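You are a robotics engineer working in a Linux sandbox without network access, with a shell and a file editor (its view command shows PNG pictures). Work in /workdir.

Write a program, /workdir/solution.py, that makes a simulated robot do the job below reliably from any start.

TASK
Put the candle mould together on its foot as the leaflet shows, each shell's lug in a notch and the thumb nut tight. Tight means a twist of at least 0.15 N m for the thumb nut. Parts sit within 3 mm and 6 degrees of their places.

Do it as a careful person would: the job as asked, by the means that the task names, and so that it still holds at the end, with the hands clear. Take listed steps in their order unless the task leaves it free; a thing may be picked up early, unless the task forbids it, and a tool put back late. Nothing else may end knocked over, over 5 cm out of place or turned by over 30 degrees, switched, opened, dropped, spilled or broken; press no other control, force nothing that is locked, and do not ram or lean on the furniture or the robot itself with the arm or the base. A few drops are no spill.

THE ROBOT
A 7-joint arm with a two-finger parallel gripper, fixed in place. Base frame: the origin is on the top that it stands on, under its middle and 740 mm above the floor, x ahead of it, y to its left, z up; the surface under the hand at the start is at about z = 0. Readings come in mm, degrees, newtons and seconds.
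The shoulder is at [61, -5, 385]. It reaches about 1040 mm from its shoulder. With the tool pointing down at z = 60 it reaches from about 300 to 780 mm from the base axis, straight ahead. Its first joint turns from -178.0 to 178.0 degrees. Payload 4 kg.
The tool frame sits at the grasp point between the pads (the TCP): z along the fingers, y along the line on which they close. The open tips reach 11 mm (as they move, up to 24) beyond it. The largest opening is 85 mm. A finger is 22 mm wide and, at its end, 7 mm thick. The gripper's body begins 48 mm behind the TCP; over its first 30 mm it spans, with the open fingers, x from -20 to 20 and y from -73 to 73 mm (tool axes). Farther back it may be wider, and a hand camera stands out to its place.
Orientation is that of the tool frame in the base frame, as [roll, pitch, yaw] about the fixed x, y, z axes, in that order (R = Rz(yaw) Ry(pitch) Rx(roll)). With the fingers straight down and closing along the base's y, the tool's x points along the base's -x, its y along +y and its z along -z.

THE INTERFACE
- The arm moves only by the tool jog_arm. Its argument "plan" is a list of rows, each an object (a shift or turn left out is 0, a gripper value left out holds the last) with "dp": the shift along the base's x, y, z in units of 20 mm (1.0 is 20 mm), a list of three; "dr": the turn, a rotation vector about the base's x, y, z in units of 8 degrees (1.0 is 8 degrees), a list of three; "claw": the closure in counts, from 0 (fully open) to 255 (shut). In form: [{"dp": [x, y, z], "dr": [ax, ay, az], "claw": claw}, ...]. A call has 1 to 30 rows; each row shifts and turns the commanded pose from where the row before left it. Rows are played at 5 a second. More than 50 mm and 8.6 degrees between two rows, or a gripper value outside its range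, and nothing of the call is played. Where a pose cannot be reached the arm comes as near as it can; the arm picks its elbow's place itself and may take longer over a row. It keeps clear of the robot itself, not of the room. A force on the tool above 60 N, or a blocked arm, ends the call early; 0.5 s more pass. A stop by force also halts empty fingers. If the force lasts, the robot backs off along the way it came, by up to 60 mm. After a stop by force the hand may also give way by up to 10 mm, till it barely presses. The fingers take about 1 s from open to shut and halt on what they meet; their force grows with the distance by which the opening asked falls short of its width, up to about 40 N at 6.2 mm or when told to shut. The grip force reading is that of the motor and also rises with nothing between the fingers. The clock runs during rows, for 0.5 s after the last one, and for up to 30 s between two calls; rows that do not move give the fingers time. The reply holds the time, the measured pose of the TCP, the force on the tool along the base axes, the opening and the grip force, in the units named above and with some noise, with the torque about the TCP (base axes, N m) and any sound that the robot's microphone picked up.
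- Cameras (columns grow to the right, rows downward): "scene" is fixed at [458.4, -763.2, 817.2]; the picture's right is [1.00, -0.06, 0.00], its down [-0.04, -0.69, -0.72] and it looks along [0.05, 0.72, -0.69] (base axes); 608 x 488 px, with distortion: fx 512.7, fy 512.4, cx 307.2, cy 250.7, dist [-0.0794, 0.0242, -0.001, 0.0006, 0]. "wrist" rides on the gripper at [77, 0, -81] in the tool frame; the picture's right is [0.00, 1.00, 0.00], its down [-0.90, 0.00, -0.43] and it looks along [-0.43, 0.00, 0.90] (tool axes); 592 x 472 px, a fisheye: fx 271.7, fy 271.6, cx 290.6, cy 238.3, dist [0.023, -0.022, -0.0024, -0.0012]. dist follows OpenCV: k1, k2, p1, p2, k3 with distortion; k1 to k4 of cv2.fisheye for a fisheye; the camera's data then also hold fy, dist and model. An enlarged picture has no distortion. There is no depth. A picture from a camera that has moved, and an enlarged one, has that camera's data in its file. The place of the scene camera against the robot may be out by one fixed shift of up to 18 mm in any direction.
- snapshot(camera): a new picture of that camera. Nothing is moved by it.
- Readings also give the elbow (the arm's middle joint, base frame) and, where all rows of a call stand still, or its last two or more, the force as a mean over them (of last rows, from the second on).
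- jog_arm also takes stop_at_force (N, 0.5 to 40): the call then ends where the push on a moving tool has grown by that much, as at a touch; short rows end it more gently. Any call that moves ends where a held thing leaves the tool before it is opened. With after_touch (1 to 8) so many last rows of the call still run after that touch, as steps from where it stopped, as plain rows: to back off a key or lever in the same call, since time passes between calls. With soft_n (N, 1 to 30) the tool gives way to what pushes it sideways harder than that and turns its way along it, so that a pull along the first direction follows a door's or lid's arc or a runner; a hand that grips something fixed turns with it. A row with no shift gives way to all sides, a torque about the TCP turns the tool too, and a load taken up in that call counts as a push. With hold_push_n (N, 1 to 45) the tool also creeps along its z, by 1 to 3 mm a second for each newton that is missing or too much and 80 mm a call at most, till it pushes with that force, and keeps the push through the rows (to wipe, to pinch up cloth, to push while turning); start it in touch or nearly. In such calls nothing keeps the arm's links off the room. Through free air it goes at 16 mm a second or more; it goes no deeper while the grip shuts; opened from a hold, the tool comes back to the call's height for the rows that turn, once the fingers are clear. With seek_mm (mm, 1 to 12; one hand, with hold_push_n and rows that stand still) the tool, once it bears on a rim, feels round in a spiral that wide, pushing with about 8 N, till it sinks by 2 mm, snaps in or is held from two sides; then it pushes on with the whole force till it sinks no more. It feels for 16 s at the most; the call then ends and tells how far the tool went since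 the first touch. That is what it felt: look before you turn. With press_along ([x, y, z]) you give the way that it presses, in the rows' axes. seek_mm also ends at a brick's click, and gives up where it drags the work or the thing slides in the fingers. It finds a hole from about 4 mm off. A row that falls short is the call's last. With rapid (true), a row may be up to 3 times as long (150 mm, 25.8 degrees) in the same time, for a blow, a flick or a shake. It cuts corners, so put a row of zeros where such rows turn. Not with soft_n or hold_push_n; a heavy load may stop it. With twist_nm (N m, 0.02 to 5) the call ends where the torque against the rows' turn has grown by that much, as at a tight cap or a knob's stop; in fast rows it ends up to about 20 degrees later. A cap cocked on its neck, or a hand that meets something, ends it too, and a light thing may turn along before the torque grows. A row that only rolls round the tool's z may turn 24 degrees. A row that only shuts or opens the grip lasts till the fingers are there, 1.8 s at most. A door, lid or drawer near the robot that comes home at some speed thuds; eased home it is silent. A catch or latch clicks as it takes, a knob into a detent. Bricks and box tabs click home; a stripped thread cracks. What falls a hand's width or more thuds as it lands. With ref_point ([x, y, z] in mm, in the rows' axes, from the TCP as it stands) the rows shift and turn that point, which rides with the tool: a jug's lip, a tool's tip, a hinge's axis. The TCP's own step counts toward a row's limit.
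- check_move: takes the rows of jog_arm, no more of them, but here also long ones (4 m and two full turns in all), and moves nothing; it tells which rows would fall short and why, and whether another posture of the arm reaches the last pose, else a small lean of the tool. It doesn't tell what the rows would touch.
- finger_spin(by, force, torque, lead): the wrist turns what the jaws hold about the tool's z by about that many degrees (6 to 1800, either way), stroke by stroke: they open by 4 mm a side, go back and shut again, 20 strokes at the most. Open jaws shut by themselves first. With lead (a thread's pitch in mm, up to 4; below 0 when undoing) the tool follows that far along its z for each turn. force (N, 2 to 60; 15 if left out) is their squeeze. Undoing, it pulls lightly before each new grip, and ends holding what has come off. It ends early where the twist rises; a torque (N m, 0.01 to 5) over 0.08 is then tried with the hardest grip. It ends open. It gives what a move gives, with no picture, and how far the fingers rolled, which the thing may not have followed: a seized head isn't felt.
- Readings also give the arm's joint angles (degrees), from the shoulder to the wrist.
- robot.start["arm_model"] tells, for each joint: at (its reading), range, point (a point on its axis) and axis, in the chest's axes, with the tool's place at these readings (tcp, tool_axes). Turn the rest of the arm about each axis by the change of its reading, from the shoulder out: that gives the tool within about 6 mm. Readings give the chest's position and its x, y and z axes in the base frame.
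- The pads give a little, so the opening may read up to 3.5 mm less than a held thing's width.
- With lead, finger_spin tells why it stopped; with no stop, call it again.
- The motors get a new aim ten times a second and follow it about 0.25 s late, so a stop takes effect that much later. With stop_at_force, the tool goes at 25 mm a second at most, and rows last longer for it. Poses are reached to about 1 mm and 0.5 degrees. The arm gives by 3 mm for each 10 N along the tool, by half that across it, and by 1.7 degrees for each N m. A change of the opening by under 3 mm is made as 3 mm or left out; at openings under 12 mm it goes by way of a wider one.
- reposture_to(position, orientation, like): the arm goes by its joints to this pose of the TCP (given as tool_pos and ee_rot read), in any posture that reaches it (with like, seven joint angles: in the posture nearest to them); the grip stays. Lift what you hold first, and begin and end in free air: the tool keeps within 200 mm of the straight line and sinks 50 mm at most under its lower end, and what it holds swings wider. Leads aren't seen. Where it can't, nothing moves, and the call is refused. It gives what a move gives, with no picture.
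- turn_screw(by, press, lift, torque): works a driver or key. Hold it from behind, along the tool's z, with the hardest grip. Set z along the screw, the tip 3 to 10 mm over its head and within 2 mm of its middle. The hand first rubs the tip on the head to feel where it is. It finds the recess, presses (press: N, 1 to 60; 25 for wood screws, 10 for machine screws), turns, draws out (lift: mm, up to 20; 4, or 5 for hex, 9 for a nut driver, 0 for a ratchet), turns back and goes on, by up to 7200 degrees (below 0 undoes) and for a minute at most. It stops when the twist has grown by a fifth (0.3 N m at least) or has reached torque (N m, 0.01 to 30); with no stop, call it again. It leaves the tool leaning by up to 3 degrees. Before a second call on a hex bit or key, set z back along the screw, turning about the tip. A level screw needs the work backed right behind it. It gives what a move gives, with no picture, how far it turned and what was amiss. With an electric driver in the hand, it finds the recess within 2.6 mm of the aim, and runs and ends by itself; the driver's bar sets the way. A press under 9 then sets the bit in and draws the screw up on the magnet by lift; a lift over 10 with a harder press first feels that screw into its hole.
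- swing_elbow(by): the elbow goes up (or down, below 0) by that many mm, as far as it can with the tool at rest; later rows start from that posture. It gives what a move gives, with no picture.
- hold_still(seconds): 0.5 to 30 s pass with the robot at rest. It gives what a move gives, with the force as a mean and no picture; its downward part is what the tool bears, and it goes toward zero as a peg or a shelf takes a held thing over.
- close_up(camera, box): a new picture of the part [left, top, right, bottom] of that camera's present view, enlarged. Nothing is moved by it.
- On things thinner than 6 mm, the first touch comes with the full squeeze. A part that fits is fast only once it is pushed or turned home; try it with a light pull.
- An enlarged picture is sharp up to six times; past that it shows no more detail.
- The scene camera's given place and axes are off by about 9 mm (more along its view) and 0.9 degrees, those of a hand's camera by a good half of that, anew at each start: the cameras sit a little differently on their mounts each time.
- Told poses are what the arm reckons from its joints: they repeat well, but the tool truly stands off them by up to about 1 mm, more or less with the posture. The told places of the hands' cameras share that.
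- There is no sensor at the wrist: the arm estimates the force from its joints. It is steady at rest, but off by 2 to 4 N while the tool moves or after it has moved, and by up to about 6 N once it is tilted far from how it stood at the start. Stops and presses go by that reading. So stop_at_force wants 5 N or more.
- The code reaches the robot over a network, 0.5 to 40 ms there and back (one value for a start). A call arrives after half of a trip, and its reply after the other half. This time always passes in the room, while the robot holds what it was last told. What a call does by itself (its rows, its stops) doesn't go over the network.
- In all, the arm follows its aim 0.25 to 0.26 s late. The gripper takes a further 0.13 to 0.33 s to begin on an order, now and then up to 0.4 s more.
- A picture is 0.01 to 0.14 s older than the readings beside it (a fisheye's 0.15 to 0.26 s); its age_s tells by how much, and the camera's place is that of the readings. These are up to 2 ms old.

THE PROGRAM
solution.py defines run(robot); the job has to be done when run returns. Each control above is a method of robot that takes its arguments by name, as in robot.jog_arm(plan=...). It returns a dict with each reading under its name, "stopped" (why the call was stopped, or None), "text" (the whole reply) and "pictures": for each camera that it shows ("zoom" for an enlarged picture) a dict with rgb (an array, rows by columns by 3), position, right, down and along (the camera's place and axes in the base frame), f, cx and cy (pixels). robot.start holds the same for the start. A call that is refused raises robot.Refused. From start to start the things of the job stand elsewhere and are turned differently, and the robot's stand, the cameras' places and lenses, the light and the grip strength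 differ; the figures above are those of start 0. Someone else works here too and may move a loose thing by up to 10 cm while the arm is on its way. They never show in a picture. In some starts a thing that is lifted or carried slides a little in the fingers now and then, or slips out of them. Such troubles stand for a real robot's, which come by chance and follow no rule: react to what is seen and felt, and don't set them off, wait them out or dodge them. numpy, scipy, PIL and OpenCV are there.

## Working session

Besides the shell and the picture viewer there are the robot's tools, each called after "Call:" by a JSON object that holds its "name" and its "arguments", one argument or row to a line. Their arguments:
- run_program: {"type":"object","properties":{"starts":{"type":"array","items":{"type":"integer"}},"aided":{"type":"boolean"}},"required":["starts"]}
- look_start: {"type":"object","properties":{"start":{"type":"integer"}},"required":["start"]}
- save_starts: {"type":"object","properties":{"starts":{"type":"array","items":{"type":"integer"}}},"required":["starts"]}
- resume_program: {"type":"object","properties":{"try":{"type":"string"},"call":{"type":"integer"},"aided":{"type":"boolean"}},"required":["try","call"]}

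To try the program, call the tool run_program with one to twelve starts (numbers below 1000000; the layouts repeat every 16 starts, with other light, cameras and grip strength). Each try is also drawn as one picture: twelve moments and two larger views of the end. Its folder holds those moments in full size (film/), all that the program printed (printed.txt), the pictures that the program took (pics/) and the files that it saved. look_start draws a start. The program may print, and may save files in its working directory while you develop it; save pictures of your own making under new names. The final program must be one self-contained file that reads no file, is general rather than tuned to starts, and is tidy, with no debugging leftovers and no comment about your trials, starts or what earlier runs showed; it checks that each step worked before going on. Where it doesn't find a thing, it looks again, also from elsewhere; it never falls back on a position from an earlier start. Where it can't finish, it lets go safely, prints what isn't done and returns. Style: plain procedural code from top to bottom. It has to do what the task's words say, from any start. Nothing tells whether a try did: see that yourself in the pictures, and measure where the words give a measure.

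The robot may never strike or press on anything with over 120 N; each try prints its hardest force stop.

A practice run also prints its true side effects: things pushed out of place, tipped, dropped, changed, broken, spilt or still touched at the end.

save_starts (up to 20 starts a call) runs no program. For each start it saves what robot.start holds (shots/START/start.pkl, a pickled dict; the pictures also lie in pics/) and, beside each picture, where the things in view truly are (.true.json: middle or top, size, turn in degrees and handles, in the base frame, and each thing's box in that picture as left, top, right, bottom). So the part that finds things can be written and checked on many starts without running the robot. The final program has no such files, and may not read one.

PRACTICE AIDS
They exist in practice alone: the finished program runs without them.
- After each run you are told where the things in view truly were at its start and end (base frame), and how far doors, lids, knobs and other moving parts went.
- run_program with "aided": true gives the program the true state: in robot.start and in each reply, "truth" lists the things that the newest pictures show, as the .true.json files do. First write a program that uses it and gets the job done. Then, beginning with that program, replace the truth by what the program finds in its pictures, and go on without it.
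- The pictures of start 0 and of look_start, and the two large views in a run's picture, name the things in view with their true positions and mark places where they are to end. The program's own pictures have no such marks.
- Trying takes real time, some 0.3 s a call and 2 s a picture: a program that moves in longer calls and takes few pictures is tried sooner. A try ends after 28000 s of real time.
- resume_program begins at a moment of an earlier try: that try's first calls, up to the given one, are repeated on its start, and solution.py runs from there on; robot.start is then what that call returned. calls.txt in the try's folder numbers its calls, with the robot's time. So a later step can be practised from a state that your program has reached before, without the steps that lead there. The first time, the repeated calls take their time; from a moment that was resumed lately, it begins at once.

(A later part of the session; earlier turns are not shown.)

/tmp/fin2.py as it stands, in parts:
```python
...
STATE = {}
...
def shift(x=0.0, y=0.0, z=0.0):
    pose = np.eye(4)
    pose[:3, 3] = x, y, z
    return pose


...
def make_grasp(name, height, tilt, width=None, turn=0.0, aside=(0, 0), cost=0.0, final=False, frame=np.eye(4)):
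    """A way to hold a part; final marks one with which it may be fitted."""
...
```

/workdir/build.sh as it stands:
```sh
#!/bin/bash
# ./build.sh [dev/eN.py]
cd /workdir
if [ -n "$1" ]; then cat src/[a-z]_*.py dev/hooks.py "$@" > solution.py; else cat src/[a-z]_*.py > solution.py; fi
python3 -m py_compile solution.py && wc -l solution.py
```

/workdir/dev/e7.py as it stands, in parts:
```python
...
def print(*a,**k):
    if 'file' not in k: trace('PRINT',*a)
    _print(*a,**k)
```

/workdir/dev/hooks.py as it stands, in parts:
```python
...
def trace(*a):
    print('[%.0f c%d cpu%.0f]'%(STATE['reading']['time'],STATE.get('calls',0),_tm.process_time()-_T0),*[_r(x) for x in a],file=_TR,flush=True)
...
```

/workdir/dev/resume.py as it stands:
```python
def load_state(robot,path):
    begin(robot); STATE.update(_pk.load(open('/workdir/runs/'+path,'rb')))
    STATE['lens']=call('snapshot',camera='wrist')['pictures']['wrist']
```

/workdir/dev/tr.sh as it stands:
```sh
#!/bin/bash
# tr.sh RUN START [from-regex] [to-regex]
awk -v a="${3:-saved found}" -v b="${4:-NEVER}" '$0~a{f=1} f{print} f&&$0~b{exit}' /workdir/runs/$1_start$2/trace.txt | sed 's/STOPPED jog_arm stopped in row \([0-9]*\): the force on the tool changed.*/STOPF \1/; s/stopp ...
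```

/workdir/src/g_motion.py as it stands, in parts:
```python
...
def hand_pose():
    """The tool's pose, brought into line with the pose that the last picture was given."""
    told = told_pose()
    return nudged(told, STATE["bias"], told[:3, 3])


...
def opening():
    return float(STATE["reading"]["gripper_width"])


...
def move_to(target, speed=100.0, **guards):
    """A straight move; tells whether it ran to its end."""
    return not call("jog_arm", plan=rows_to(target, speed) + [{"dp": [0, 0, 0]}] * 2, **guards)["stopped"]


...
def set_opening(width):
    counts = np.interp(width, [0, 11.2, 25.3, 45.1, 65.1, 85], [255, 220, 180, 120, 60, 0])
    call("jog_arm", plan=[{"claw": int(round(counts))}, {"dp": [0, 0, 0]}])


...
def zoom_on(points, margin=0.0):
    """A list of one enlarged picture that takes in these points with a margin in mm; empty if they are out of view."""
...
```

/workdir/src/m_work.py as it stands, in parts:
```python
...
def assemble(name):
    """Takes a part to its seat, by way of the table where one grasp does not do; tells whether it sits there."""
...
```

View /workdir/runs/025_start161/pics/006_wrist.png

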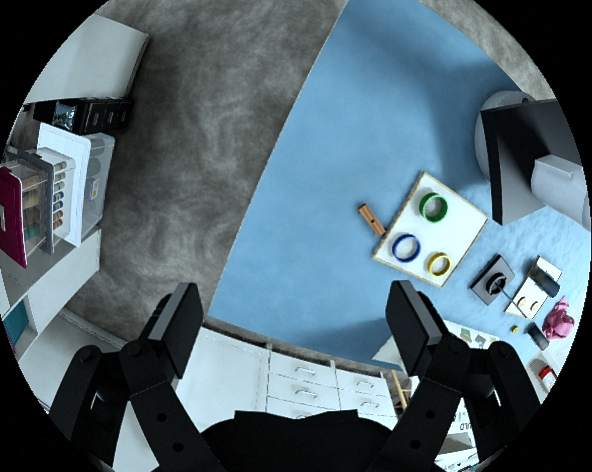

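View /workdir/runs/025_start172/film.png

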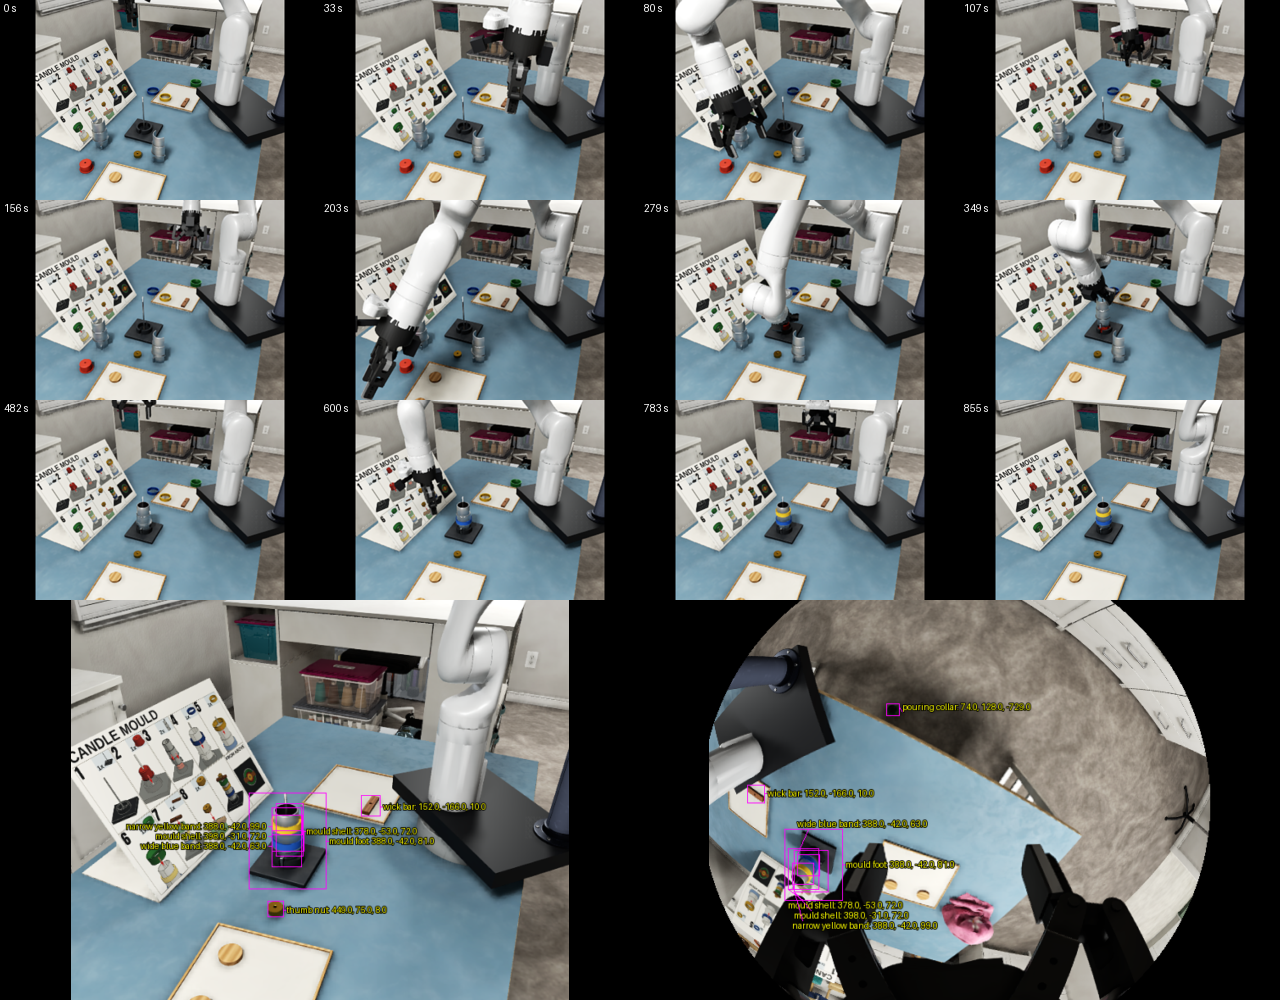

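View /workdir/runs/025_start167/film.png

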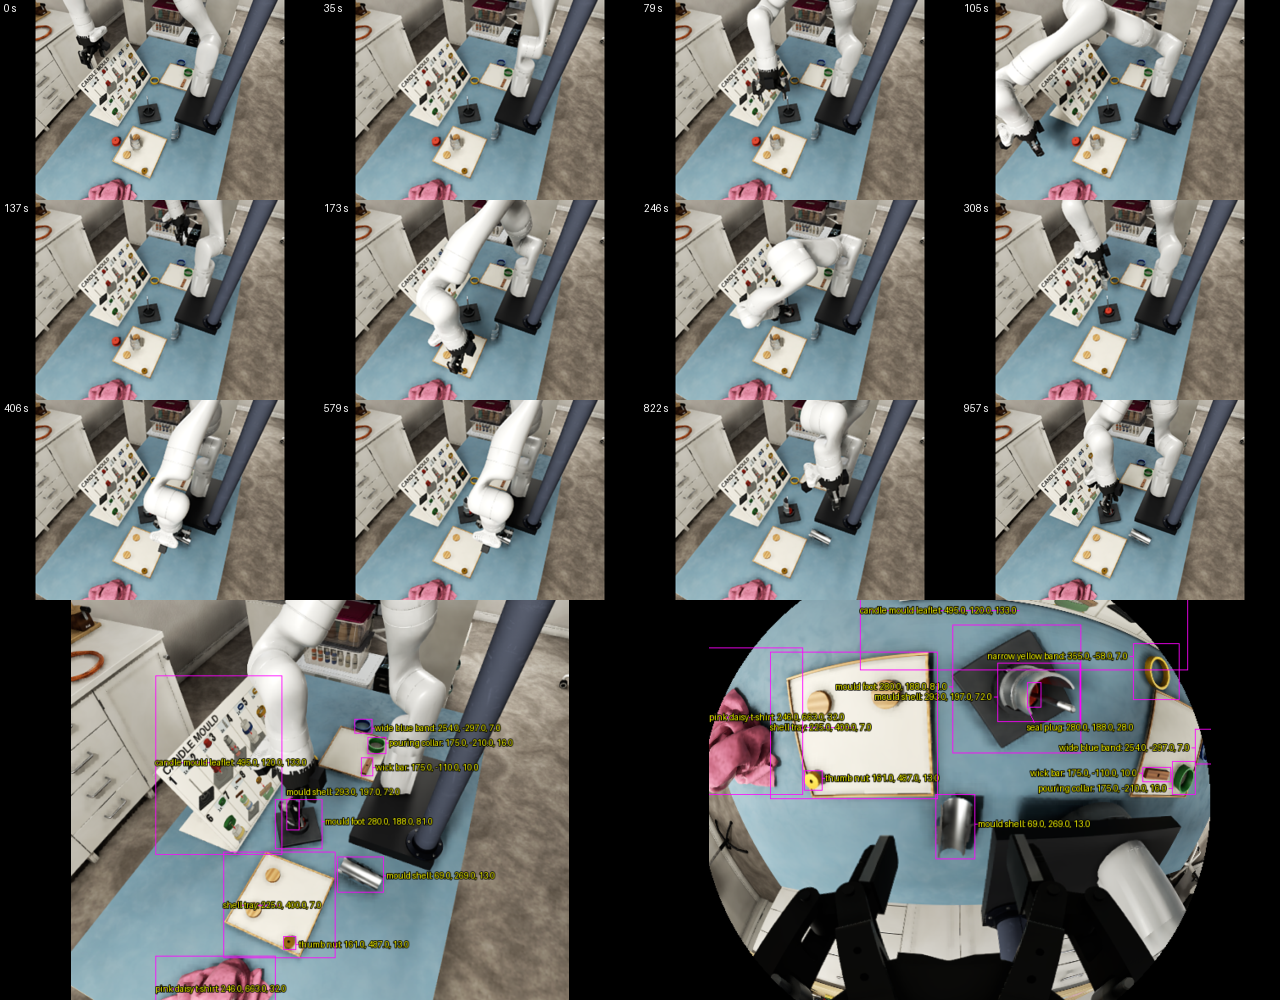

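```bash
cd /workdir && for s in 166 171 172; do echo "== $s"; W=190 dev/tr.sh 025 $s "saved first_shell" "saved second_shell" | grep -v "inspect\|spots\|  feel\|foot \[\|part second"; done
```

```text
== 166
[372 c226] saved first_shell
[372 c226] plan second shell None 6.87 0 45.9 False [1.51 44.86 0.0 84.98 -0.01 50.16 6.96] [-56.01 14.24 -35.0 116.62 10.16 52.05 78.48]
[386 c236] gripped 46.0 37.9 [-0.1 1.4 0.8]
[388 c237] STOPPED jog_arm stopped in row 4: the held thing left the tool
[389 c238] PRINT The second shell has left the fingers.
[389 c238] LOST 35.6 0.0 [597.18 15.01 28.17]
[409 c253] plan second shell 0 6.69 90 45.9 False [2.77 61.46 0.0 55.26 0.02 63.26 5.71] [2.7 78.66 0.0 99.82 87.3 -89.93 -1.52]
[449 c263] gripped 44.0 41.1 [-1.5 2.1 0.9]
[463 c268] STOPPED reposture_to the held thing left the tool
[463 c268] TEXT ['heard: thud thud']
[464 c269] PRINT The second shell has left the fingers.
[464 c269] LOST 36.0 0.0 [480.1 355.33 323.29]
[492 c283] plan second shell 0 7.12 70 45.9 False [60.89 50.19 0.0 86.38 1.77 63.36 3.59] [77.83 62.72 0.0 114.69 -78.77 -69.48 2.7]
[538 c294] gripped 44.0 41.1 [-0.3 -1.5 1.7]
[554 c302]   wide 0.19 [0.81 0.31 0.35 0.35 0.38]
[554 c302] in hand second shell 0.76 [7.19 0.47 20.23] [0.15 20.81 -0.22] w 43.2 36.7
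[559 c304] STOPPED jog_arm stopped in row 10: the held thing left the tool
[560 c305] PRINT The second shell has left the fingers.
[560 c305] LOST 36.0 0.1 [514.63 379.39 1.27]
[588 c321] plan second shell None 6.7 45 45.9 False [65.69 46.45 0.0 107.19 80.17 42.93 -141.93] [-68.84 32.0 0.0 105.0 147.4 -78.79 -31.22]
[607 c331] gripped 46.0 36.0 [-0.5 -1.3 -2.1]
[610 c334] in hand second shell 0.86 [-0.69 0.09 0.79] [-0.19 -0.03 0.16] w 46.0 36.3
[613 c336] STOPPED reposture_to it found no way there; nothing moved
[616 c338] STOPPED reposture_to it found no way there; nothing moved
[631 c348] in hand second shell 0.82 [-0.11 -0.05 0.14] [-0.11 0.06 0.1] w 46.0 36.3
[637 c350] in hand second shell 0.83 [-0.06 -0.02 0.08] [-0.07 0.03 0.07] w 46.0 35.8
[665 c366] CHECK second shell 0.68 [1.23 -0.67 -0.8] lean 0.28 yaw -0.09
[665 c366] saved second_shell
== 171
[409 c252] saved first_shell
[409 c252] plan second shell 95.4 6.28 -125 45.9 False [22.36 54.65 35.0 94.35 90.47 -34.15 68.72] [29.94 40.72 0.0 121.56 40.6 41.13 23.64]
[436 c265] gripped 46.1 26.3 [-1.0 2.0 1.0]
[439 c268] STOPPED reposture_to it found no way there; nothing moved
[439 c269] STOPPED reposture_to it found no way there; nothing moved
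[446 c274] in hand second shell 0.59 [0.15 -0.14 0.08] [0.2 -0.16 -0.29] w 46.1 26.6
[477 c293] plan second shell 0 5.83 70 45.9 False [-29.47 38.98 0.0 122.02 -36.23 38.48 -26.61] [70.83 61.27 0.0 111.91 -132.46 -74.54 5.36]
[518 c303] gripped 46.1 27.4 [0.9 -0.1 1.8]
[523 c307] STOPPED reposture_to it found no way there; nothing moved
[534 c313] in hand second shell 0.84 [-1.35 -0.14 0.86] [0.14 -0.08 -0.07] w 46.1 27.7
[570 c333] plan second shell None 7.48 -35 45.9 False [52.36 35.15 0.0 128.14 50.13 43.83 22.54] [-33.71 33.01 0.0 93.97 1.53 87.96 2.14]
[586 c343] gripped 46.1 26.6 [-2.3 0.6 1.1]
[588 c344] STOPPED jog_arm stopped in row 4: the held thing left the tool
[589 c345] PRINT The second shell has left the fingers.
[589 c345] LOST 36.0 0.0 [371.85 73.12 28.03]
[610 c360] plan second shell 0 5.65 70 45.9 False [51.37 36.59 0.0 124.1 33.45 33.4 32.32] [-7.43 62.88 0.0 111.9 128.8 -73.22 -4.32]
[646 c370] gripped 43.5 29.0 [-0.2 0.4 -0.4]
[651 c374] STOPPED reposture_to it found no way there; nothing moved
[661 c380]   wide 0.12 [0.46 0.28 0.43 0.16 0.11]
[661 c380] in hand second shell 0.41 [19.85 -0.48 32.43] [-1.13 40.29 1.46] w 42.3 27.2
[667 c382] STOPF 12
[670 c384] STOPF 3
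[699 c401] plan second shell None 4.69 -15 45.9 False [67.17 33.0 0.0 114.43 18.05 42.87 40.17] [-34.81 13.46 0.0 116.13 1.07 65.36 3.2]
[713 c411] gripped 46.1 28.0 [-1.4 -0.6 0.5]
[716 c414] in hand second shell 0.85 [-0.24 0.25 0.18] [0.6 0.3 0.63] w 46.1 27.4
[729 c423] in hand second shell 0.79 [1.78 -0.54 0.63] [0.6 1.96 3.4] w 46.1 27.4
[732 c424] STOPF 11
[738 c427] in hand second shell 0.8 [-0.16 -1.09 -0.66] [1.28 0.35 0.09] w 46.1 27.7
[747 c434] STOPF 7
[750 c436] STOPF 4
[762 c443] CHECK second shell 0.66 [0.91 0.47 0.05] lean 0.03 yaw -0.99
[762 c443] saved second_shell
== 172
[369 c222] saved first_shell
[369 c222] plan second shell None 7.74 0 45.9 False [-6.86 32.16 -35.0 124.29 -146.18 -33.19 -36.33] [-16.43 13.82 0.0 113.75 0.07 52.25 64.48]
[387 c232] gripped 46.1 35.9 [0.5 0.6 1.7]
[388 c233] STOPPED jog_arm stopped in row 4: the held thing left the tool
[390 c234] PRINT The second shell has left the fingers.
[390 c234] LOST 36.0 0.1 [378.23 109.98 28.02]
[412 c248] plan second shell None 6.58 0 45.9 False [-6.9 32.02 -35.0 124.35 33.86 33.23 -34.35] [2.39 9.81 0.0 119.17 0.14 50.88 -134.39]
[429 c258] gripped 46.1 36.0 [0.1 0.8 2.7]
[432 c261] in hand second shell 0.68 [-0.08 1.01 -0.02] [-0.07 -0.06 0.05] w 46.1 36.1
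[444 c269] in hand second shell 0.68 [0.0 0.17 -0.1] [0.03 -0.08 0.65] w 46.1 36.3
[451 c271] in hand second shell 0.68 [-0.03 -0.1 0.09] [-0.01 0.02 -0.45] w 46.1 35.5
[460 c278] STOPF 7
[463 c280] STOPF 4
[475 c287] CHECK second shell 0.63 [0.08 0.1 -0.04] lean 0.33 yaw 0.86
[475 c287] saved second_shell
```

```bash
cd /workdir && cat > dev/s2.py <<'EOF'
import re,sys,glob,collections
rows=[]
for d in sorted(glob.glob('/workdir/runs/0[12]*_start*')):
    try: L=open(d+'/trace.txt').read().split('\n')
    except: continue
    plan=None;g=None
    for l in L:
        m=re.match(r'\[(\d+) .*?\] plan (.*?) (None|-?[\d.]+) ([\d.]+) (-?\d+) ([\d.]+)',l)
        if m: plan=(m[2],m[3],m[5],m[6])
        m=re.match(r'\[(\d+) .*?\] gripped ([\d.]+) ([\d.]+)',l)
        if m and plan: g=dict(run=d.split('/')[-1],plan=plan,t=int(m[1]),w=float(m[2]),f=float(m[3]),lost=None); rows.append(g)
        m=re.match(r'\[(\d+) .*?\] LOST ([\d.]+) ([\d.]+) (.*)',l)
        if m and g: g['lost']=(int(m[1])-g['t'],m[4])
c=collections.defaultdict(lambda:[0,0,[]])
for r in rows:
    e=c[r['plan'][0]]; e[0]+=1; e[1]+=r['lost'] is not None; e[2].append(r['f'])
for k,v in c.items(): print(k,v[0],v[1],'force',min(v[2]),sorted(v[2])[len(v[2])//2],max(v[2]))
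for r in rows:
    if r['lost']: print(r['run'],*r['plan'],r['w'],r['f'],r['lost'])
EOF
python3 dev/s2.py
```

```text
plug 81 3 force 21.8 35.3 44.7
first shell 40 0 force 21.3 35.3 43.8
second shell 70 10 force 0.1 33.1 43.8
blue band 44 3 force 19.1 29.3 43.4
yellow band 45 3 force 19.5 32.3 44.4
collar 41 3 force 21.6 33.7 44.4
wick bar 46 4 force 19.8 31.3 44.8
thumb nut 56 9 force 18.8 29.5 44.8
013_start12 plug None 45 38.8 33.2 30.8 (43, '[317.47, 240.26, 125.55]')
013_start2 second shell None 12 45.9 44.8 34.9 (6, '[358.73, -11.55, 150.9]')
013_start6 second shell None 0 45.9 45.1 41.4 (3, '[598.91, 16.23, 54.45]')
013_start6 second shell 0 90 45.9 44.3 40.5 (4, '[687.59, -11.48, 109.88]')
013_start8 plug None 45 38.8 35.3 21.8 (136, '[543.99, 195.68, 171.45]')
021_start2 wick bar None -25 18.0 17.9 29.3 (10, '[283.27, -159.59, 212.61]')
021_start6 second shell None 0 45.9 46.0 37.8 (7, '[562.24, -32.05, 90.35]')
021_start6 thumb nut 0 30 26.7 26.9 35.6 (8, '[464.44, 278.87, 176.36]')
022_start104 wick bar None 30 18.0 17.9 39.9 (8, '[438.16, 158.4, 178.62]')
022_start110 thumb nut None 0 26.7 26.4 34.1 (7, '[395.46, -22.48, 234.84]')
024_start115 collar None 58 59.0 18.1 27.4 (8, '[249.5, -117.69, 179.35]')
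024_start115 collar None 58 59.0 8.8 29.6 (10, '[269.62, -345.13, 182.89]')
024_start115 wick bar None 0 18.0 26.5 24.7 (4, '[344.47, 556.11, 73.37]')
024_start115 thumb nut 0 64 26.7 26.0 25.5 (9, '[50.96, 474.34, 190.5]')
024_start115 thumb nut 90 225 26.72 26.7 27.2 (9, '[-23.5, 496.78, 361.1]')
024_start115 thumb nut 90 225 26.72 26.7 27.4 (2, '[-23.64, 469.43, 43.63]')
024_start115 thumb nut 90 225 26.72 26.7 27.7 (8, '[8.74, 482.25, 284.1]')
024_start126 plug None 64 38.8 46.0 25.5 (14, '[324.09, 246.96, 260.62]')
024_start126 blue band None 45 60.4 60.1 23.9 (4, '[50.6, -490.42, 111.54]')
024_start126 blue band None 45 60.4 54.8 28.5 (4, '[301.11, -471.96, 86.03]')
024_start126 yellow band None -25 56.0 57.2 27.3 (2, '[67.39, -254.71, 31.14]')
024_start126 yellow band None -25 56.0 58.1 28.8 (9, '[74.25, -330.32, 180.37]')
024_start126 wick bar None -15 18.0 26.4 24.3 (15, '[433.48, 319.63, 76.62]')
024_start126 thumb nut 0 64 26.7 26.0 23.2 (8, '[434.31, 398.34, 190.38]')
024_start126 thumb nut None 0 26.7 26.4 23.2 (7, '[268.14, -414.9, 177.36]')
025_start166 second shell None 0 45.9 46.0 37.9 (3, '[597.18, 15.01, 28.17]')
025_start166 second shell 0 90 45.9 44.0 41.1 (15, '[480.1, 355.33, 323.29]')
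025_start166 second shell 0 70 45.9 44.0 41.1 (22, '[514.63, 379.39, 1.27]')
025_start166 thumb nut 0 30 26.7 26.8 36.3 (8, '[388.11, 291.09, 176.55]')
025_start167 second shell None -35 45.9 45.9 30.6 (5, '[137.62, 266.61, 54.91]')
025_start168 blue band None 45 60.4 60.0 26.3 (8, '[441.4, 205.61, 191.94]')
025_start171 second shell None -35 45.9 46.1 26.6 (3, '[371.85, 73.12, 28.03]')
025_start172 second shell None 0 45.9 46.1 35.9 (3, '[378.23, 109.98, 28.02]')
025_start172 yellow band None -25 56.0 55.7 32.3 (7, '[289.91, -226.17, 180.86]')
025_start172 collar None -15 59.0 58.1 39.4 (8, '[117.32, -326.76, 180.71]')
```

```bash
cd /workdir && sed -n '226,237p' runs/025_start172/calls.txt | cut -c1-260; W=190 dev/tr.sh 025 172 "saved first_shell" "saved second_shell" | head -22; cat dev/v1.py; ls runs/025_start172 | head -30; grep -n "second shell" /dev/null runs/013_start6/trace.txt | head -5
```

```text
226 379.8 s jog_arm
227 379.8 s close_up
228 381.3 s jog_arm
229 381.3 s close_up
230 382.6 s jog_arm
231 385.1 s jog_arm
232 386.6 s jog_arm
233 388.1 s jog_arm
234 389.6 s hold_still
235 390.9 s jog_arm
236 392.3 s jog_arm
237 394.0 s jog_arm
[369 c222] saved first_shell
[369 c222] plan second shell None 7.74 0 45.9 False [-6.86 32.16 -35.0 124.29 -146.18 -33.19 -36.33] [-16.43 13.82 0.0 113.75 0.07 52.25 64.48]
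[380 c227] part second shell [0.85] 0.85 [0.07 0.13 0.3] [379.04 110.13 0.37] 16.84
[381 c229] part second shell [0.86] 0.88 [0.13 -0.0 0.05] [379.18 110.13 0.42] 16.86
[385 c231]   feel [-0.1 0.05 -0.55] [0.4 0.5 1.0]
[387 c232] gripped 46.1 35.9 [0.5 0.6 1.7]
[388 c233] STOPPED jog_arm stopped in row 4: the held thing left the tool
[390 c234] PRINT The second shell has left the fingers.
[390 c234] LOST 36.0 0.1 [378.23 109.98 28.02]
[406 c244] second shell spots [[[384.0 104.0] 1.9299999475479126] [[76.0 -120.0] 0.8100000023841858] [[152.0 -92.0] 0.7799999713897705] [[-48.0 -344.0] 0.7699999809265137]]
[412 c248] inspect second shell [384.0 104.0] 0 1 0.64 [378.66 109.4 0.51] 18.76 loose 0.64 0.14
[412 c248] plan second shell None 6.58 0 45.9 False [-6.9 32.02 -35.0 124.35 33.86 33.23 -34.35] [2.39 9.81 0.0 119.17 0.14 50.88 -134.39]
[423 c253] part second shell [0.74] 0.74 [-0.16 0.43 -0.02] [378.49 109.83 0.49] 18.83
[424 c255] part second shell [0.66] 0.74 [0.15 -0.06 0.03] [378.64 109.77 0.52] 18.77
[428 c257]   feel [0.6 -0.58 0.54] [0.8 0.9 2.0]
[429 c258] gripped 46.1 36.0 [0.1 0.8 2.7]
[432 c261] in hand second shell 0.68 [-0.08 1.01 -0.02] [-0.07 -0.06 0.05] w 46.1 36.1
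[443 c267] foot [0.71] [-0.89 0.24 0.12] 48.06 tip [386.71 -42.6 163.01]
[444 c269] in hand second shell 0.68 [0.0 0.17 -0.1] [0.03 -0.08 0.65] w 46.1 36.3
[451 c270]   feel [0.38 0.52 -0.88] [1.3 1.6 0.5]
[451 c271] in hand second shell 0.68 [-0.03 -0.1 0.09] [-0.01 0.02 -0.45] w 46.1 35.5
[452 c272]   feel [-0.4 0.21 0.37] [1.2 0.8 0.3]
import pickle,sys,cv2,numpy as np
def entries(d):
    with open(d+'/views.pkl','rb') as f:
        while True:
            try: yield pickle.load(f)
            except EOFError: return
d='/workdir/runs/'+sys.argv[1]; t0,t1=float(sys.argv[2]),float(sys.argv[3]); W=int(sys.argv[4]) if len(sys.argv)>4 else 400
ims=[]
for e in entries(d):
    if t0<=e['t']<=t1:
        im=cv2.cvtColor(np.asarray(e['pic']['rgb']),cv2.COLOR_RGB2BGR); s=W/max(im.shape[:2]); im=cv2.resize(im,None,fx=s,fy=s,interpolation=cv2.INTER_AREA)
        c=np.zeros((W,W,3),np.uint8); c[:im.shape[0],:im.shape[1]]=im[:W,:W]; cv2.putText(c,'%.0f c%d'%(e['t'],e['calls']),(4,16),0,0.5,(0,0,255),2); ims.append(c)
ims=ims[:12]; n=min(len(ims),4 if W<=400 else 2)
while len(ims)%n: ims.append(np.zeros((W,W,3),np.uint8))
cv2.imwrite('/workdir/pics/v1.png',np.vstack([np.hstack(ims[i:i+n]) for i in range(0,len(ims),n)])); print(len(ims))
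calls.txt
film
film.png
pics
printed.txt
solution.py
state_blue_band.pkl
state_failed.pkl
state_first_shell.pkl
state_found.pkl
state_plug.pkl
state_second_shell.pkl
state_yellow_band.pkl
trace.txt
views.pkl
runs/013_start6/trace.txt:34:[166 c92 cpu50] second shell spots [[[572.0, 0.0], 2.190000057220459], [[640.0, 88.0], 1.2200000286102295], [[424.0, -456.0], 1.0700000524520874], [[16.0, -320.0], 0.9900000095367432]]
runs/013_start6/trace.txt:35:[176 c98 cpu53] inspect second shell [572.0, 0.0] 0 1 0.16 [546.01, 14.3, 1.44] -46.94 loose 0.21 3.59
runs/013_start6/trace.txt:36:[176 c98 cpu65] inspect second shell [572.0, 0.0] 0 7 0.62 [598.63, 16.27, -0.01] -171.5 loose 0.61 0.09
runs/013_start6/trace.txt:266:[1101 c661 cpu132] plan second shell None 9.13 0 45.9 [1.41, 44.11, 0.0, 87.89, -0.0, 48.06, 7.09] [-56.06, 14.74, -35.0, 117.1, 10.72, 51.18, 79.86]
runs/013_start6/trace.txt:267:[1108 c666 cpu132] part second shell [0.79] 0.79 [-0.17, 0.07, -0.23] [598.46, 16.34, -0.24] -171.25
```

```bash
cd /workdir && ls dev; cat dev/e13.py 2>/dev/null | head -30; cat dev/p2.py
```

```text
a1.py
a2.py
a3.py
a4.py
a5.py
base.py
c1.py
c2.py
e1.py
e10.py
e11.py
e12.py
e13.py
e14.py
e2.py
e3.py
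e4.py
e5.py
e6.py
e7.py
e8.py
e9.py
f1.py
f2.py
f3.py
f4.py
hooks.py
lint.py
load.py
lv.py
m1.py
m2.py
m3.py
m4.py
m5.py
m6.py
m7.py
mount3_cam.pkl
mount9_cam.pkl
mount9_tool.pkl
nospin.py
p1.py
p2.py
p3.py
p4.py
p5.py
p6.py
q1.py
q2.py
q3.py
q4.py
q5.py
r1.py
resume.py
s1.py
s2.py
t1.py
t2.py
tr.sh
v1.py
vis.py

def tr_truth(*words):
    for t in call('snapshot',camera='scene').get('truth',[]) or []:
        if any(w in t['name'] for w in words): trace('   truth',t['name'],t['centre'],t['yaw'])
def run(robot):
    global handy_shifts, foot_is_handy
    load_state(robot,'013_start10/state_first_shell.pkl')
    handy_shifts=lambda name:[np.array([-50.,15,0])]
    hand,joints,way=plan_for_foot('second shell'); trace(hand[:3,:3])
    set_opening(30); travel(joints,obstacles()); feel_to(hand,25); trace(call('hold_still',seconds=0.6)['wrist_force']); set_opening(0)
    for z in (0,3,6,9,12,15,18):
        move_to(shift(z=z)@hand,10); r=call('hold_still',seconds=0.6); trace(z,hand_pose()[:3,3]-hand[:3,3],r['wrist_force'],r['wrist_torque'],opening(),r['grasp_force']); tr_truth('foot')
    for s in (0.5,1):
        move_to(shift(*s*way[:2],18)@hand,25); r=call('hold_still',seconds=0.6); trace(s,hand_pose()[:3,3]-hand[:3,3],r['wrist_force'],r['wrist_torque'],opening(),r['grasp_force']); tr_truth('foot')
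    feel_to(shift(*way[:2],0)@hand,10,20); set_opening(30); get_clear(); tr_truth('foot')
exec(open('/workdir/dev/load.py').read())
import glob
for s in map(int,sys.argv[1:]):
    fake(s%16); d=sorted(glob.glob('/workdir/runs/*_start%d/state_found.pkl'%s))
    if d: STATE.update(pickle.load(open(d[-1],'rb')))
    else: truth_world(all_truth(s)); STATE['top']=np.ones(GROUND.shape[:2],bool)
    print('start',s, [n for n in PARTS if n not in STATE['places']]); t0=time.time()
    for n in PARTS:
        if not foot_is_handy(n): print("  NOT HANDY",n,plan_for_foot(n) is not None)
        if n=='first shell': order_shells()
        for k in range(5):
            t=time.time(); m,p=plan_for(n)
            if p: print('  %-12s rest %s cost %.1f tilt %.0f w %.0f pick %.1f drop %.1f'%(m,p['rest'],p['cost'],p['grasp']['tilt'],p['grasp']['width'],p['pick']['cost'],p['drop']['cost']),'%.1fs'%(time.time()-t)) if p['cost']>7.5 or p['rest'] is not None else 0
            else: print('  %-12s NONE %.1fs'%(n,time.time()-t),STATE['places'][n][:3,3])
            STATE['places'][m]=p['drop']['part'] if p else seat_poses(n)[0]
            if not p or p['rest'] is None: break
        STATE['fitted'].append(n)
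    print('  total %.0fs'%(time.time()-t0))
```

```bash
cd /workdir && cat dev/resume.py && cat > dev/e15.py <<'EOF'

def run(robot):
    load_state(robot,'025_start172/state_first_shell.pkl')
    STATE['bias']=np.zeros(6)
    h=hand_pose(); trace('at',h[:3,3],opening())
    pts=h[:3,3]+np.array([[0,0,15],[0,0,-50]])
    zoom_on(pts,35)
    set_opening(35.9); trace('gripped',opening(),STATE['reading']['grasp_force'],STATE['reading']['wrist_force'])
    zoom_on(pts,35)
    for z in (2,5,9,14,20,28):
        move_to(shift(z=z)@h,80); r=STATE['reading']; trace(z,opening(),r['grasp_force'],r['wrist_force'],r['wrist_torque'],r.get('stopped')); zoom_on(pts+[0,0,z],35)
EOF
./build.sh dev/resume.py dev/e15.py
```

```text
def load_state(robot,path):
    begin(robot); STATE.update(_pk.load(open('/workdir/runs/'+path,'rb')))
    STATE['lens']=call('snapshot',camera='wrist')['pictures']['wrist']
2335 solution.py
```

Call:
{"name": "resume_program", "arguments": {
  "try": "025_start172",
  "call": 231
}}

```text
start 172: the program ran to its end; ended at 394 s after 16 calls; force stops 0; side effects: none; picture: runs/026_start172/film.png
truly, at the start (base frame, mm): mould foot middle [388.0, -42.0, 81.0], turned 48.0 degrees; seal plug middle [621.0, 69.0, 14.0], turned -71.0 degrees; mould shell middle [394.0, 115.0, 55.0], turned 17.0 degrees; mould shell middle [558.0, -14.0, 55.0], turned 79.0 degrees; wide blue band middle [255.0, -322.0, 7.0], turned -100.0 degrees; narrow yellow band middle [223.0, -237.0, 12.0], turned -135.0 degrees; pouring collar middle [19.0, -315.0, 11.0], turned 45.0 degrees; wick bar middle [152.0, -166.0, 10.0], turned -135.0 degrees; thumb nut middle [449.0, 75.0, 8.0], turned -32.0 degrees; candle mould leaflet middle [556.0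, -235.0, 133.0], turned -135.0 degrees; mould parts tray middle [152.0, -237.0, 5.0], turned -135.0 degrees
truly, at the end (base frame, mm): mould foot middle [388.0, -42.0, 81.0], turned 48.0 degrees; seal plug middle [388.0, -42.0, 28.0], turned -147.0 degrees; mould shell middle [316.0, 84.0, 15.0], turned 12.0 degrees; mould shell middle [398.0, -31.0, 72.0], turned 48.0 degrees; narrow yellow band middle [223.0, -237.0, 12.0], turned -135.0 degrees; pouring collar middle [19.0, -315.0, 11.0], turned 45.0 degrees; wick bar middle [152.0, -166.0, 10.0], turned -135.0 degrees; thumb nut middle [449.0, 75.0, 8.0], turned -32.0 degrees; shell tray middle [532.0, 215.0, 7.0], turned -128.0 degrees; candle mould leaflet middle [556.0, -235.0, 133.0], turned -135.0 degrees; mould parts tray middle [152.0, -237.0, 5.0], turned -135.0 degrees; pink daisy t-shirt middle [749.0, 331.0, 32.0], its own corners (two of the hem, then the upper outer ends) [[696.0, 271.0, 1.0], [741.0, 328.0, 1.0], [853.0, 296.0, 1.0], [656.0, 346.0, 1.0]], the middle of its top edge [824.0, 374.0, 5.0], 21% lying open
```

```bash
cd /workdir && cut -c1-200 runs/026_start172/trace.txt; python3 dev/v1.py 026_start172 0 9999
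```

```text
[385 c223 cpu0] at [379.0, 110.8, 117.3] 61.9
[387 c225 cpu0] gripped 46.1 36.1 [0.4, 0.6, 1.7]
[388 c227 cpu0] 2 46.1 35.4 [0.3, -0.2, -0.2] [-0.07, -0.11, -0.03] None
[389 c229 cpu0] 5 46.1 35.7 [0.9, -0.1, -0.8] [-0.05, -0.09, 0.02] None
[390 c231 cpu0] 9 46.1 36.2 [0.5, 0.4, -1.0] [-0.1, -0.15, -0.01] None
[391 c233 cpu0] 14 46.1 35.4 [1.0, 1.1, -0.8] [-0.29, -0.02, 0.0] None
[393 c235 cpu0] STOPPED jog_arm stopped in row 3: the held thing left the tool; the commanded pose is now the measured one
[393 c235 cpu0] 20 35.5 0.0 [0.8, 0.3, 0.0] [-0.18, -0.06, -0.04] stopped in row 3: the held thing left the tool; the commanded pose is now the measured one
[394 c237 cpu0] 28 36.0 0.0 [0.0, 1.1, -0.5] [-0.31, -0.17, -0.05] None
8
```

View /workdir/pics/v1.png

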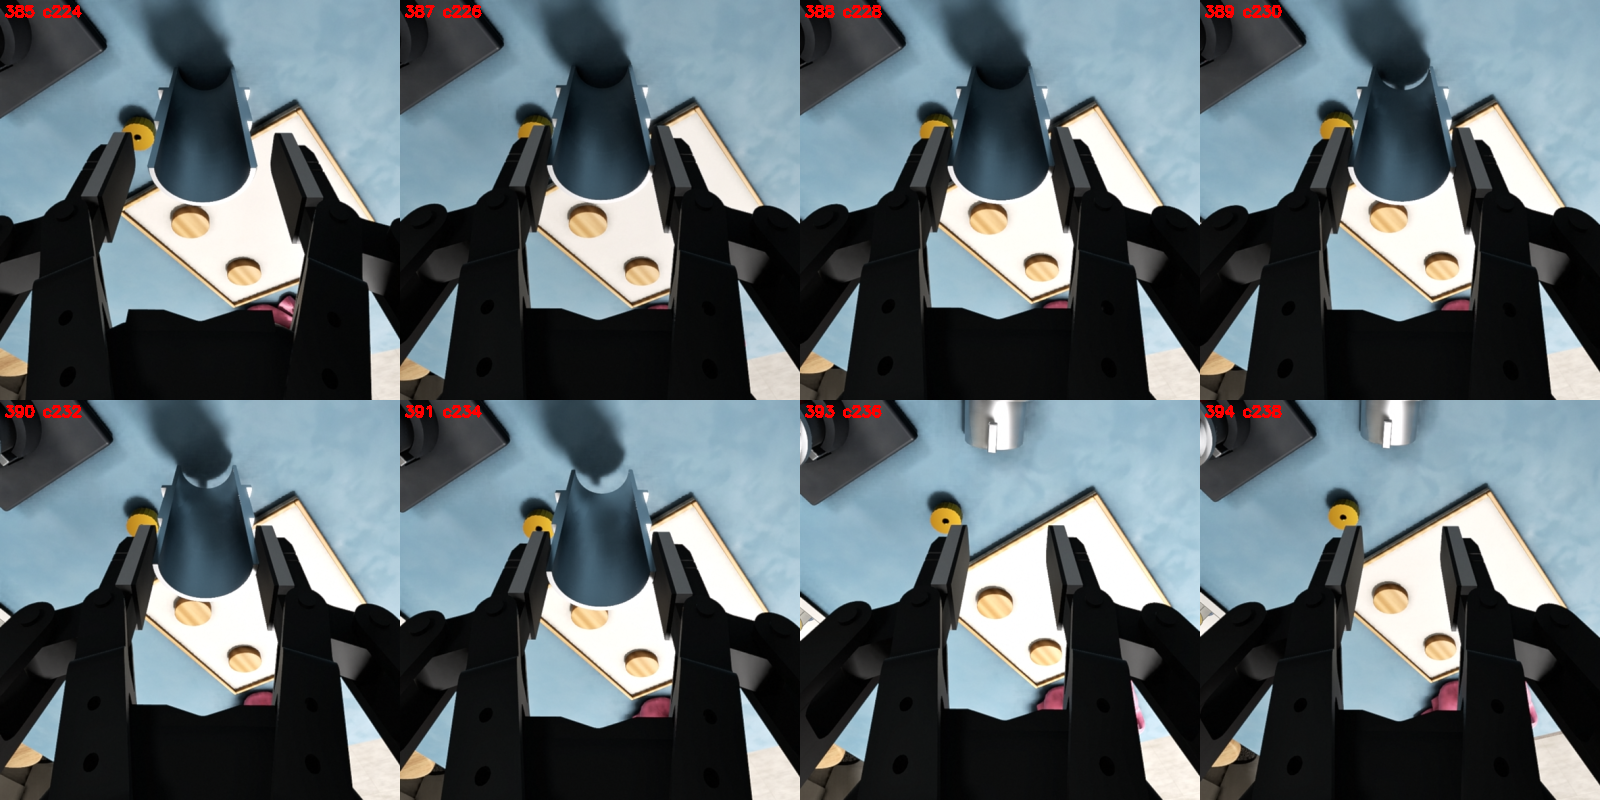

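```bash
cd /workdir && cat > dev/e15.py <<'EOF'

def run(robot):
    load_state(robot,'025_start172/state_first_shell.pkl')
    STATE['bias']=np.zeros(6)
    move_to(shift(z=-17)@hand_pose(),20)
    h=hand_pose(); trace('at',h[:3,3],opening())
    pts=h[:3,3]+np.array([[0,0,15],[0,0,-50]])
    zoom_on(pts,35)
    set_opening(35.9); trace('gripped',opening(),STATE['reading']['grasp_force'],STATE['reading']['wrist_force'])
    for z in (5,14,20,28,45,70,100):
        move_to(shift(z=z)@h,80); r=STATE['reading']; trace(z,opening(),r['grasp_force'],r['wrist_force'],r['wrist_torque'],r.get('stopped')); zoom_on(pts+[0,0,z],35)
EOF
./build.sh dev/resume.py dev/e15.py
```

```text
2335 solution.py
```

Call:
{"name": "resume_program", "arguments": {
  "try": "025_start172",
  "call": 231
}}

```text
start 172: the program ran to its end; ended at 397 s after 18 calls; force stops 0; side effects: mould shell0 is still touched; picture: runs/027_start172/film.png
truly, at the start (base frame, mm): mould foot middle [388.0, -42.0, 81.0], turned 48.0 degrees; seal plug middle [621.0, 69.0, 14.0], turned -71.0 degrees; mould shell middle [394.0, 115.0, 55.0], turned 17.0 degrees; mould shell middle [558.0, -14.0, 55.0], turned 79.0 degrees; wide blue band middle [255.0, -322.0, 7.0], turned -100.0 degrees; narrow yellow band middle [223.0, -237.0, 12.0], turned -135.0 degrees; pouring collar middle [19.0, -315.0, 11.0], turned 45.0 degrees; wick bar middle [152.0, -166.0, 10.0], turned -135.0 degrees; thumb nut middle [449.0, 75.0, 8.0], turned -32.0 degrees; candle mould leaflet middle [556.0, -235.0, 133.0], turned -135.0 degrees; mould parts tray middle [152.0, -237.0, 5.0], turned -135.0 degrees
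truly, at the end (base frame, mm): mould foot middle [388.0, -42.0, 81.0], turned 48.0 degrees; seal plug middle [388.0, -42.0, 28.0], turned -147.0 degrees; mould shell middle [395.0, 116.0, 155.0], turned 17.0 degrees; mould shell middle [398.0, -31.0, 72.0], turned 48.0 degrees; wide blue band middle [255.0, -322.0, 7.0], turned -100.0 degrees; narrow yellow band middle [223.0, -237.0, 12.0], turned -135.0 degrees; pouring collar middle [19.0, -315.0, 11.0], turned 45.0 degrees; wick bar middle [152.0, -166.0, 10.0], turned -135.0 degrees; thumb nut middle [449.0, 75.0, 8.0], turned -32.0 degrees; shell tray middle [532.0, 215.0, 7.0], turned -128.0 degrees; candle mould leaflet middle [556.0, -235.0, 133.0], turned -135.0 degrees
```

```bash
cd /workdir && cut -c1-200 runs/027_start172/trace.txt; python3 dev/v1.py 027_start172 0 9999 300
```

```text
[387 c224 cpu0] at [378.9, 110.6, 100.4] 61.9
[389 c226 cpu0] gripped 46.1 35.6 [1.4, 0.7, 2.9]
[390 c227 cpu0] 5 46.1 36.5 [1.1, 0.7, 0.8] [-0.1, -0.01, 0.05] None
[391 c229 cpu0] 14 46.1 35.9 [0.4, 0.9, -0.8] [-0.21, -0.07, -0.07] None
[392 c231 cpu0] 20 46.1 35.4 [0.4, 0.0, -2.1] [-0.08, -0.02, -0.12] None
[393 c233 cpu0] 28 46.1 36.0 [0.8, 1.0, -1.7] [-0.14, -0.02, -0.08] None
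[395 c235 cpu0] 45 46.1 35.7 [1.5, 1.5, -0.2] [-0.27, 0.15, -0.11] None
[396 c237 cpu0] 70 46.1 35.4 [1.8, -0.6, -2.6] [0.07, 0.19, 0.04] None
[397 c239 cpu0] 100 46.1 35.5 [1.0, 0.1, -0.3] [-0.08, 0.1, -0.04] None
8
```

View /workdir/pics/v1.png

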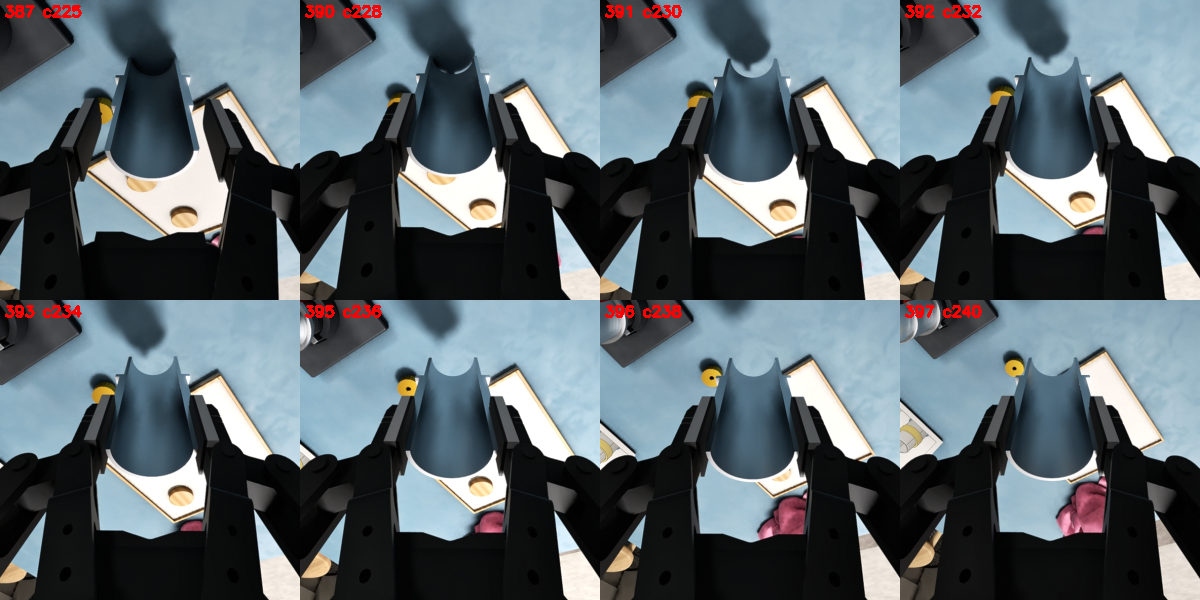

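```bash
cd /workdir && cat > dev/e15.py <<'EOF'

def run(robot):
    global grasps
    load_state(robot,'025_start172/state_first_shell.pkl')
    STATE['bias']=np.zeros(6)
    move_to(shift(z=60)@hand_pose(),60)
    name='second shell'
    grasps=lambda name,_g=grasps:[make_grasp(name,84+9,0,turn=turn,aside=(12.5,0),final=True) for turn in (0,180)] if name=='second shell' else _g(name)
    trace(assemble(name))
EOF
./build.sh dev/resume.py dev/e15.py
```

```text
2333 solution.py
```

Call:
{"name": "resume_program", "arguments": {
  "try": "025_start172",
  "call": 231
}}

```text
start 172: the program ran to its end; ended at 784 s after 162 calls; force stops 0; side effects: none; picture: runs/028_start172/film.png
truly, at the start (base frame, mm): mould foot middle [388.0, -42.0, 81.0], turned 48.0 degrees; seal plug middle [621.0, 69.0, 14.0], turned -71.0 degrees; mould shell middle [394.0, 115.0, 55.0], turned 17.0 degrees; mould shell middle [558.0, -14.0, 55.0], turned 79.0 degrees; wide blue band middle [255.0, -322.0, 7.0], turned -100.0 degrees; narrow yellow band middle [223.0, -237.0, 12.0], turned -135.0 degrees; pouring collar middle [19.0, -315.0, 11.0], turned 45.0 degrees; wick bar middle [152.0, -166.0, 10.0], turned -135.0 degrees; thumb nut middle [449.0, 75.0, 8.0], turned -32.0 degrees; candle mould leaflet middle [556.0, -235.0, 133.0], turned -135.0 degrees; mould parts tray middle [152.0, -237.0, 5.0], turned -135.0 degrees
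truly, at the end (base frame, mm): mould foot middle [425.0, -102.0, 81.0], turned 49.0 degrees; seal plug middle [425.0, -103.0, 28.0], turned -147.0 degrees; mould shell middle [219.0, 27.0, 13.0], turned 7.0 degrees; mould shell middle [435.0, -91.0, 72.0], turned 48.0 degrees; wide blue band middle [255.0, -322.0, 7.0], turned -100.0 degrees; narrow yellow band middle [223.0, -237.0, 12.0], turned -135.0 degrees; pouring collar middle [19.0, -315.0, 11.0], turned 45.0 degrees; wick bar middle [152.0, -166.0, 10.0], turned -135.0 degrees; thumb nut middle [449.0, 75.0, 8.0], turned -32.0 degrees; mould parts tray middle [152.0, -237.0, 5.0], turned -135.0 degrees; candle mould leaflet middle [556.0, -235.0, 133.0], turned -135.0 degrees
The second shell has left the fingers.
The second shell is not where it was seen.
```

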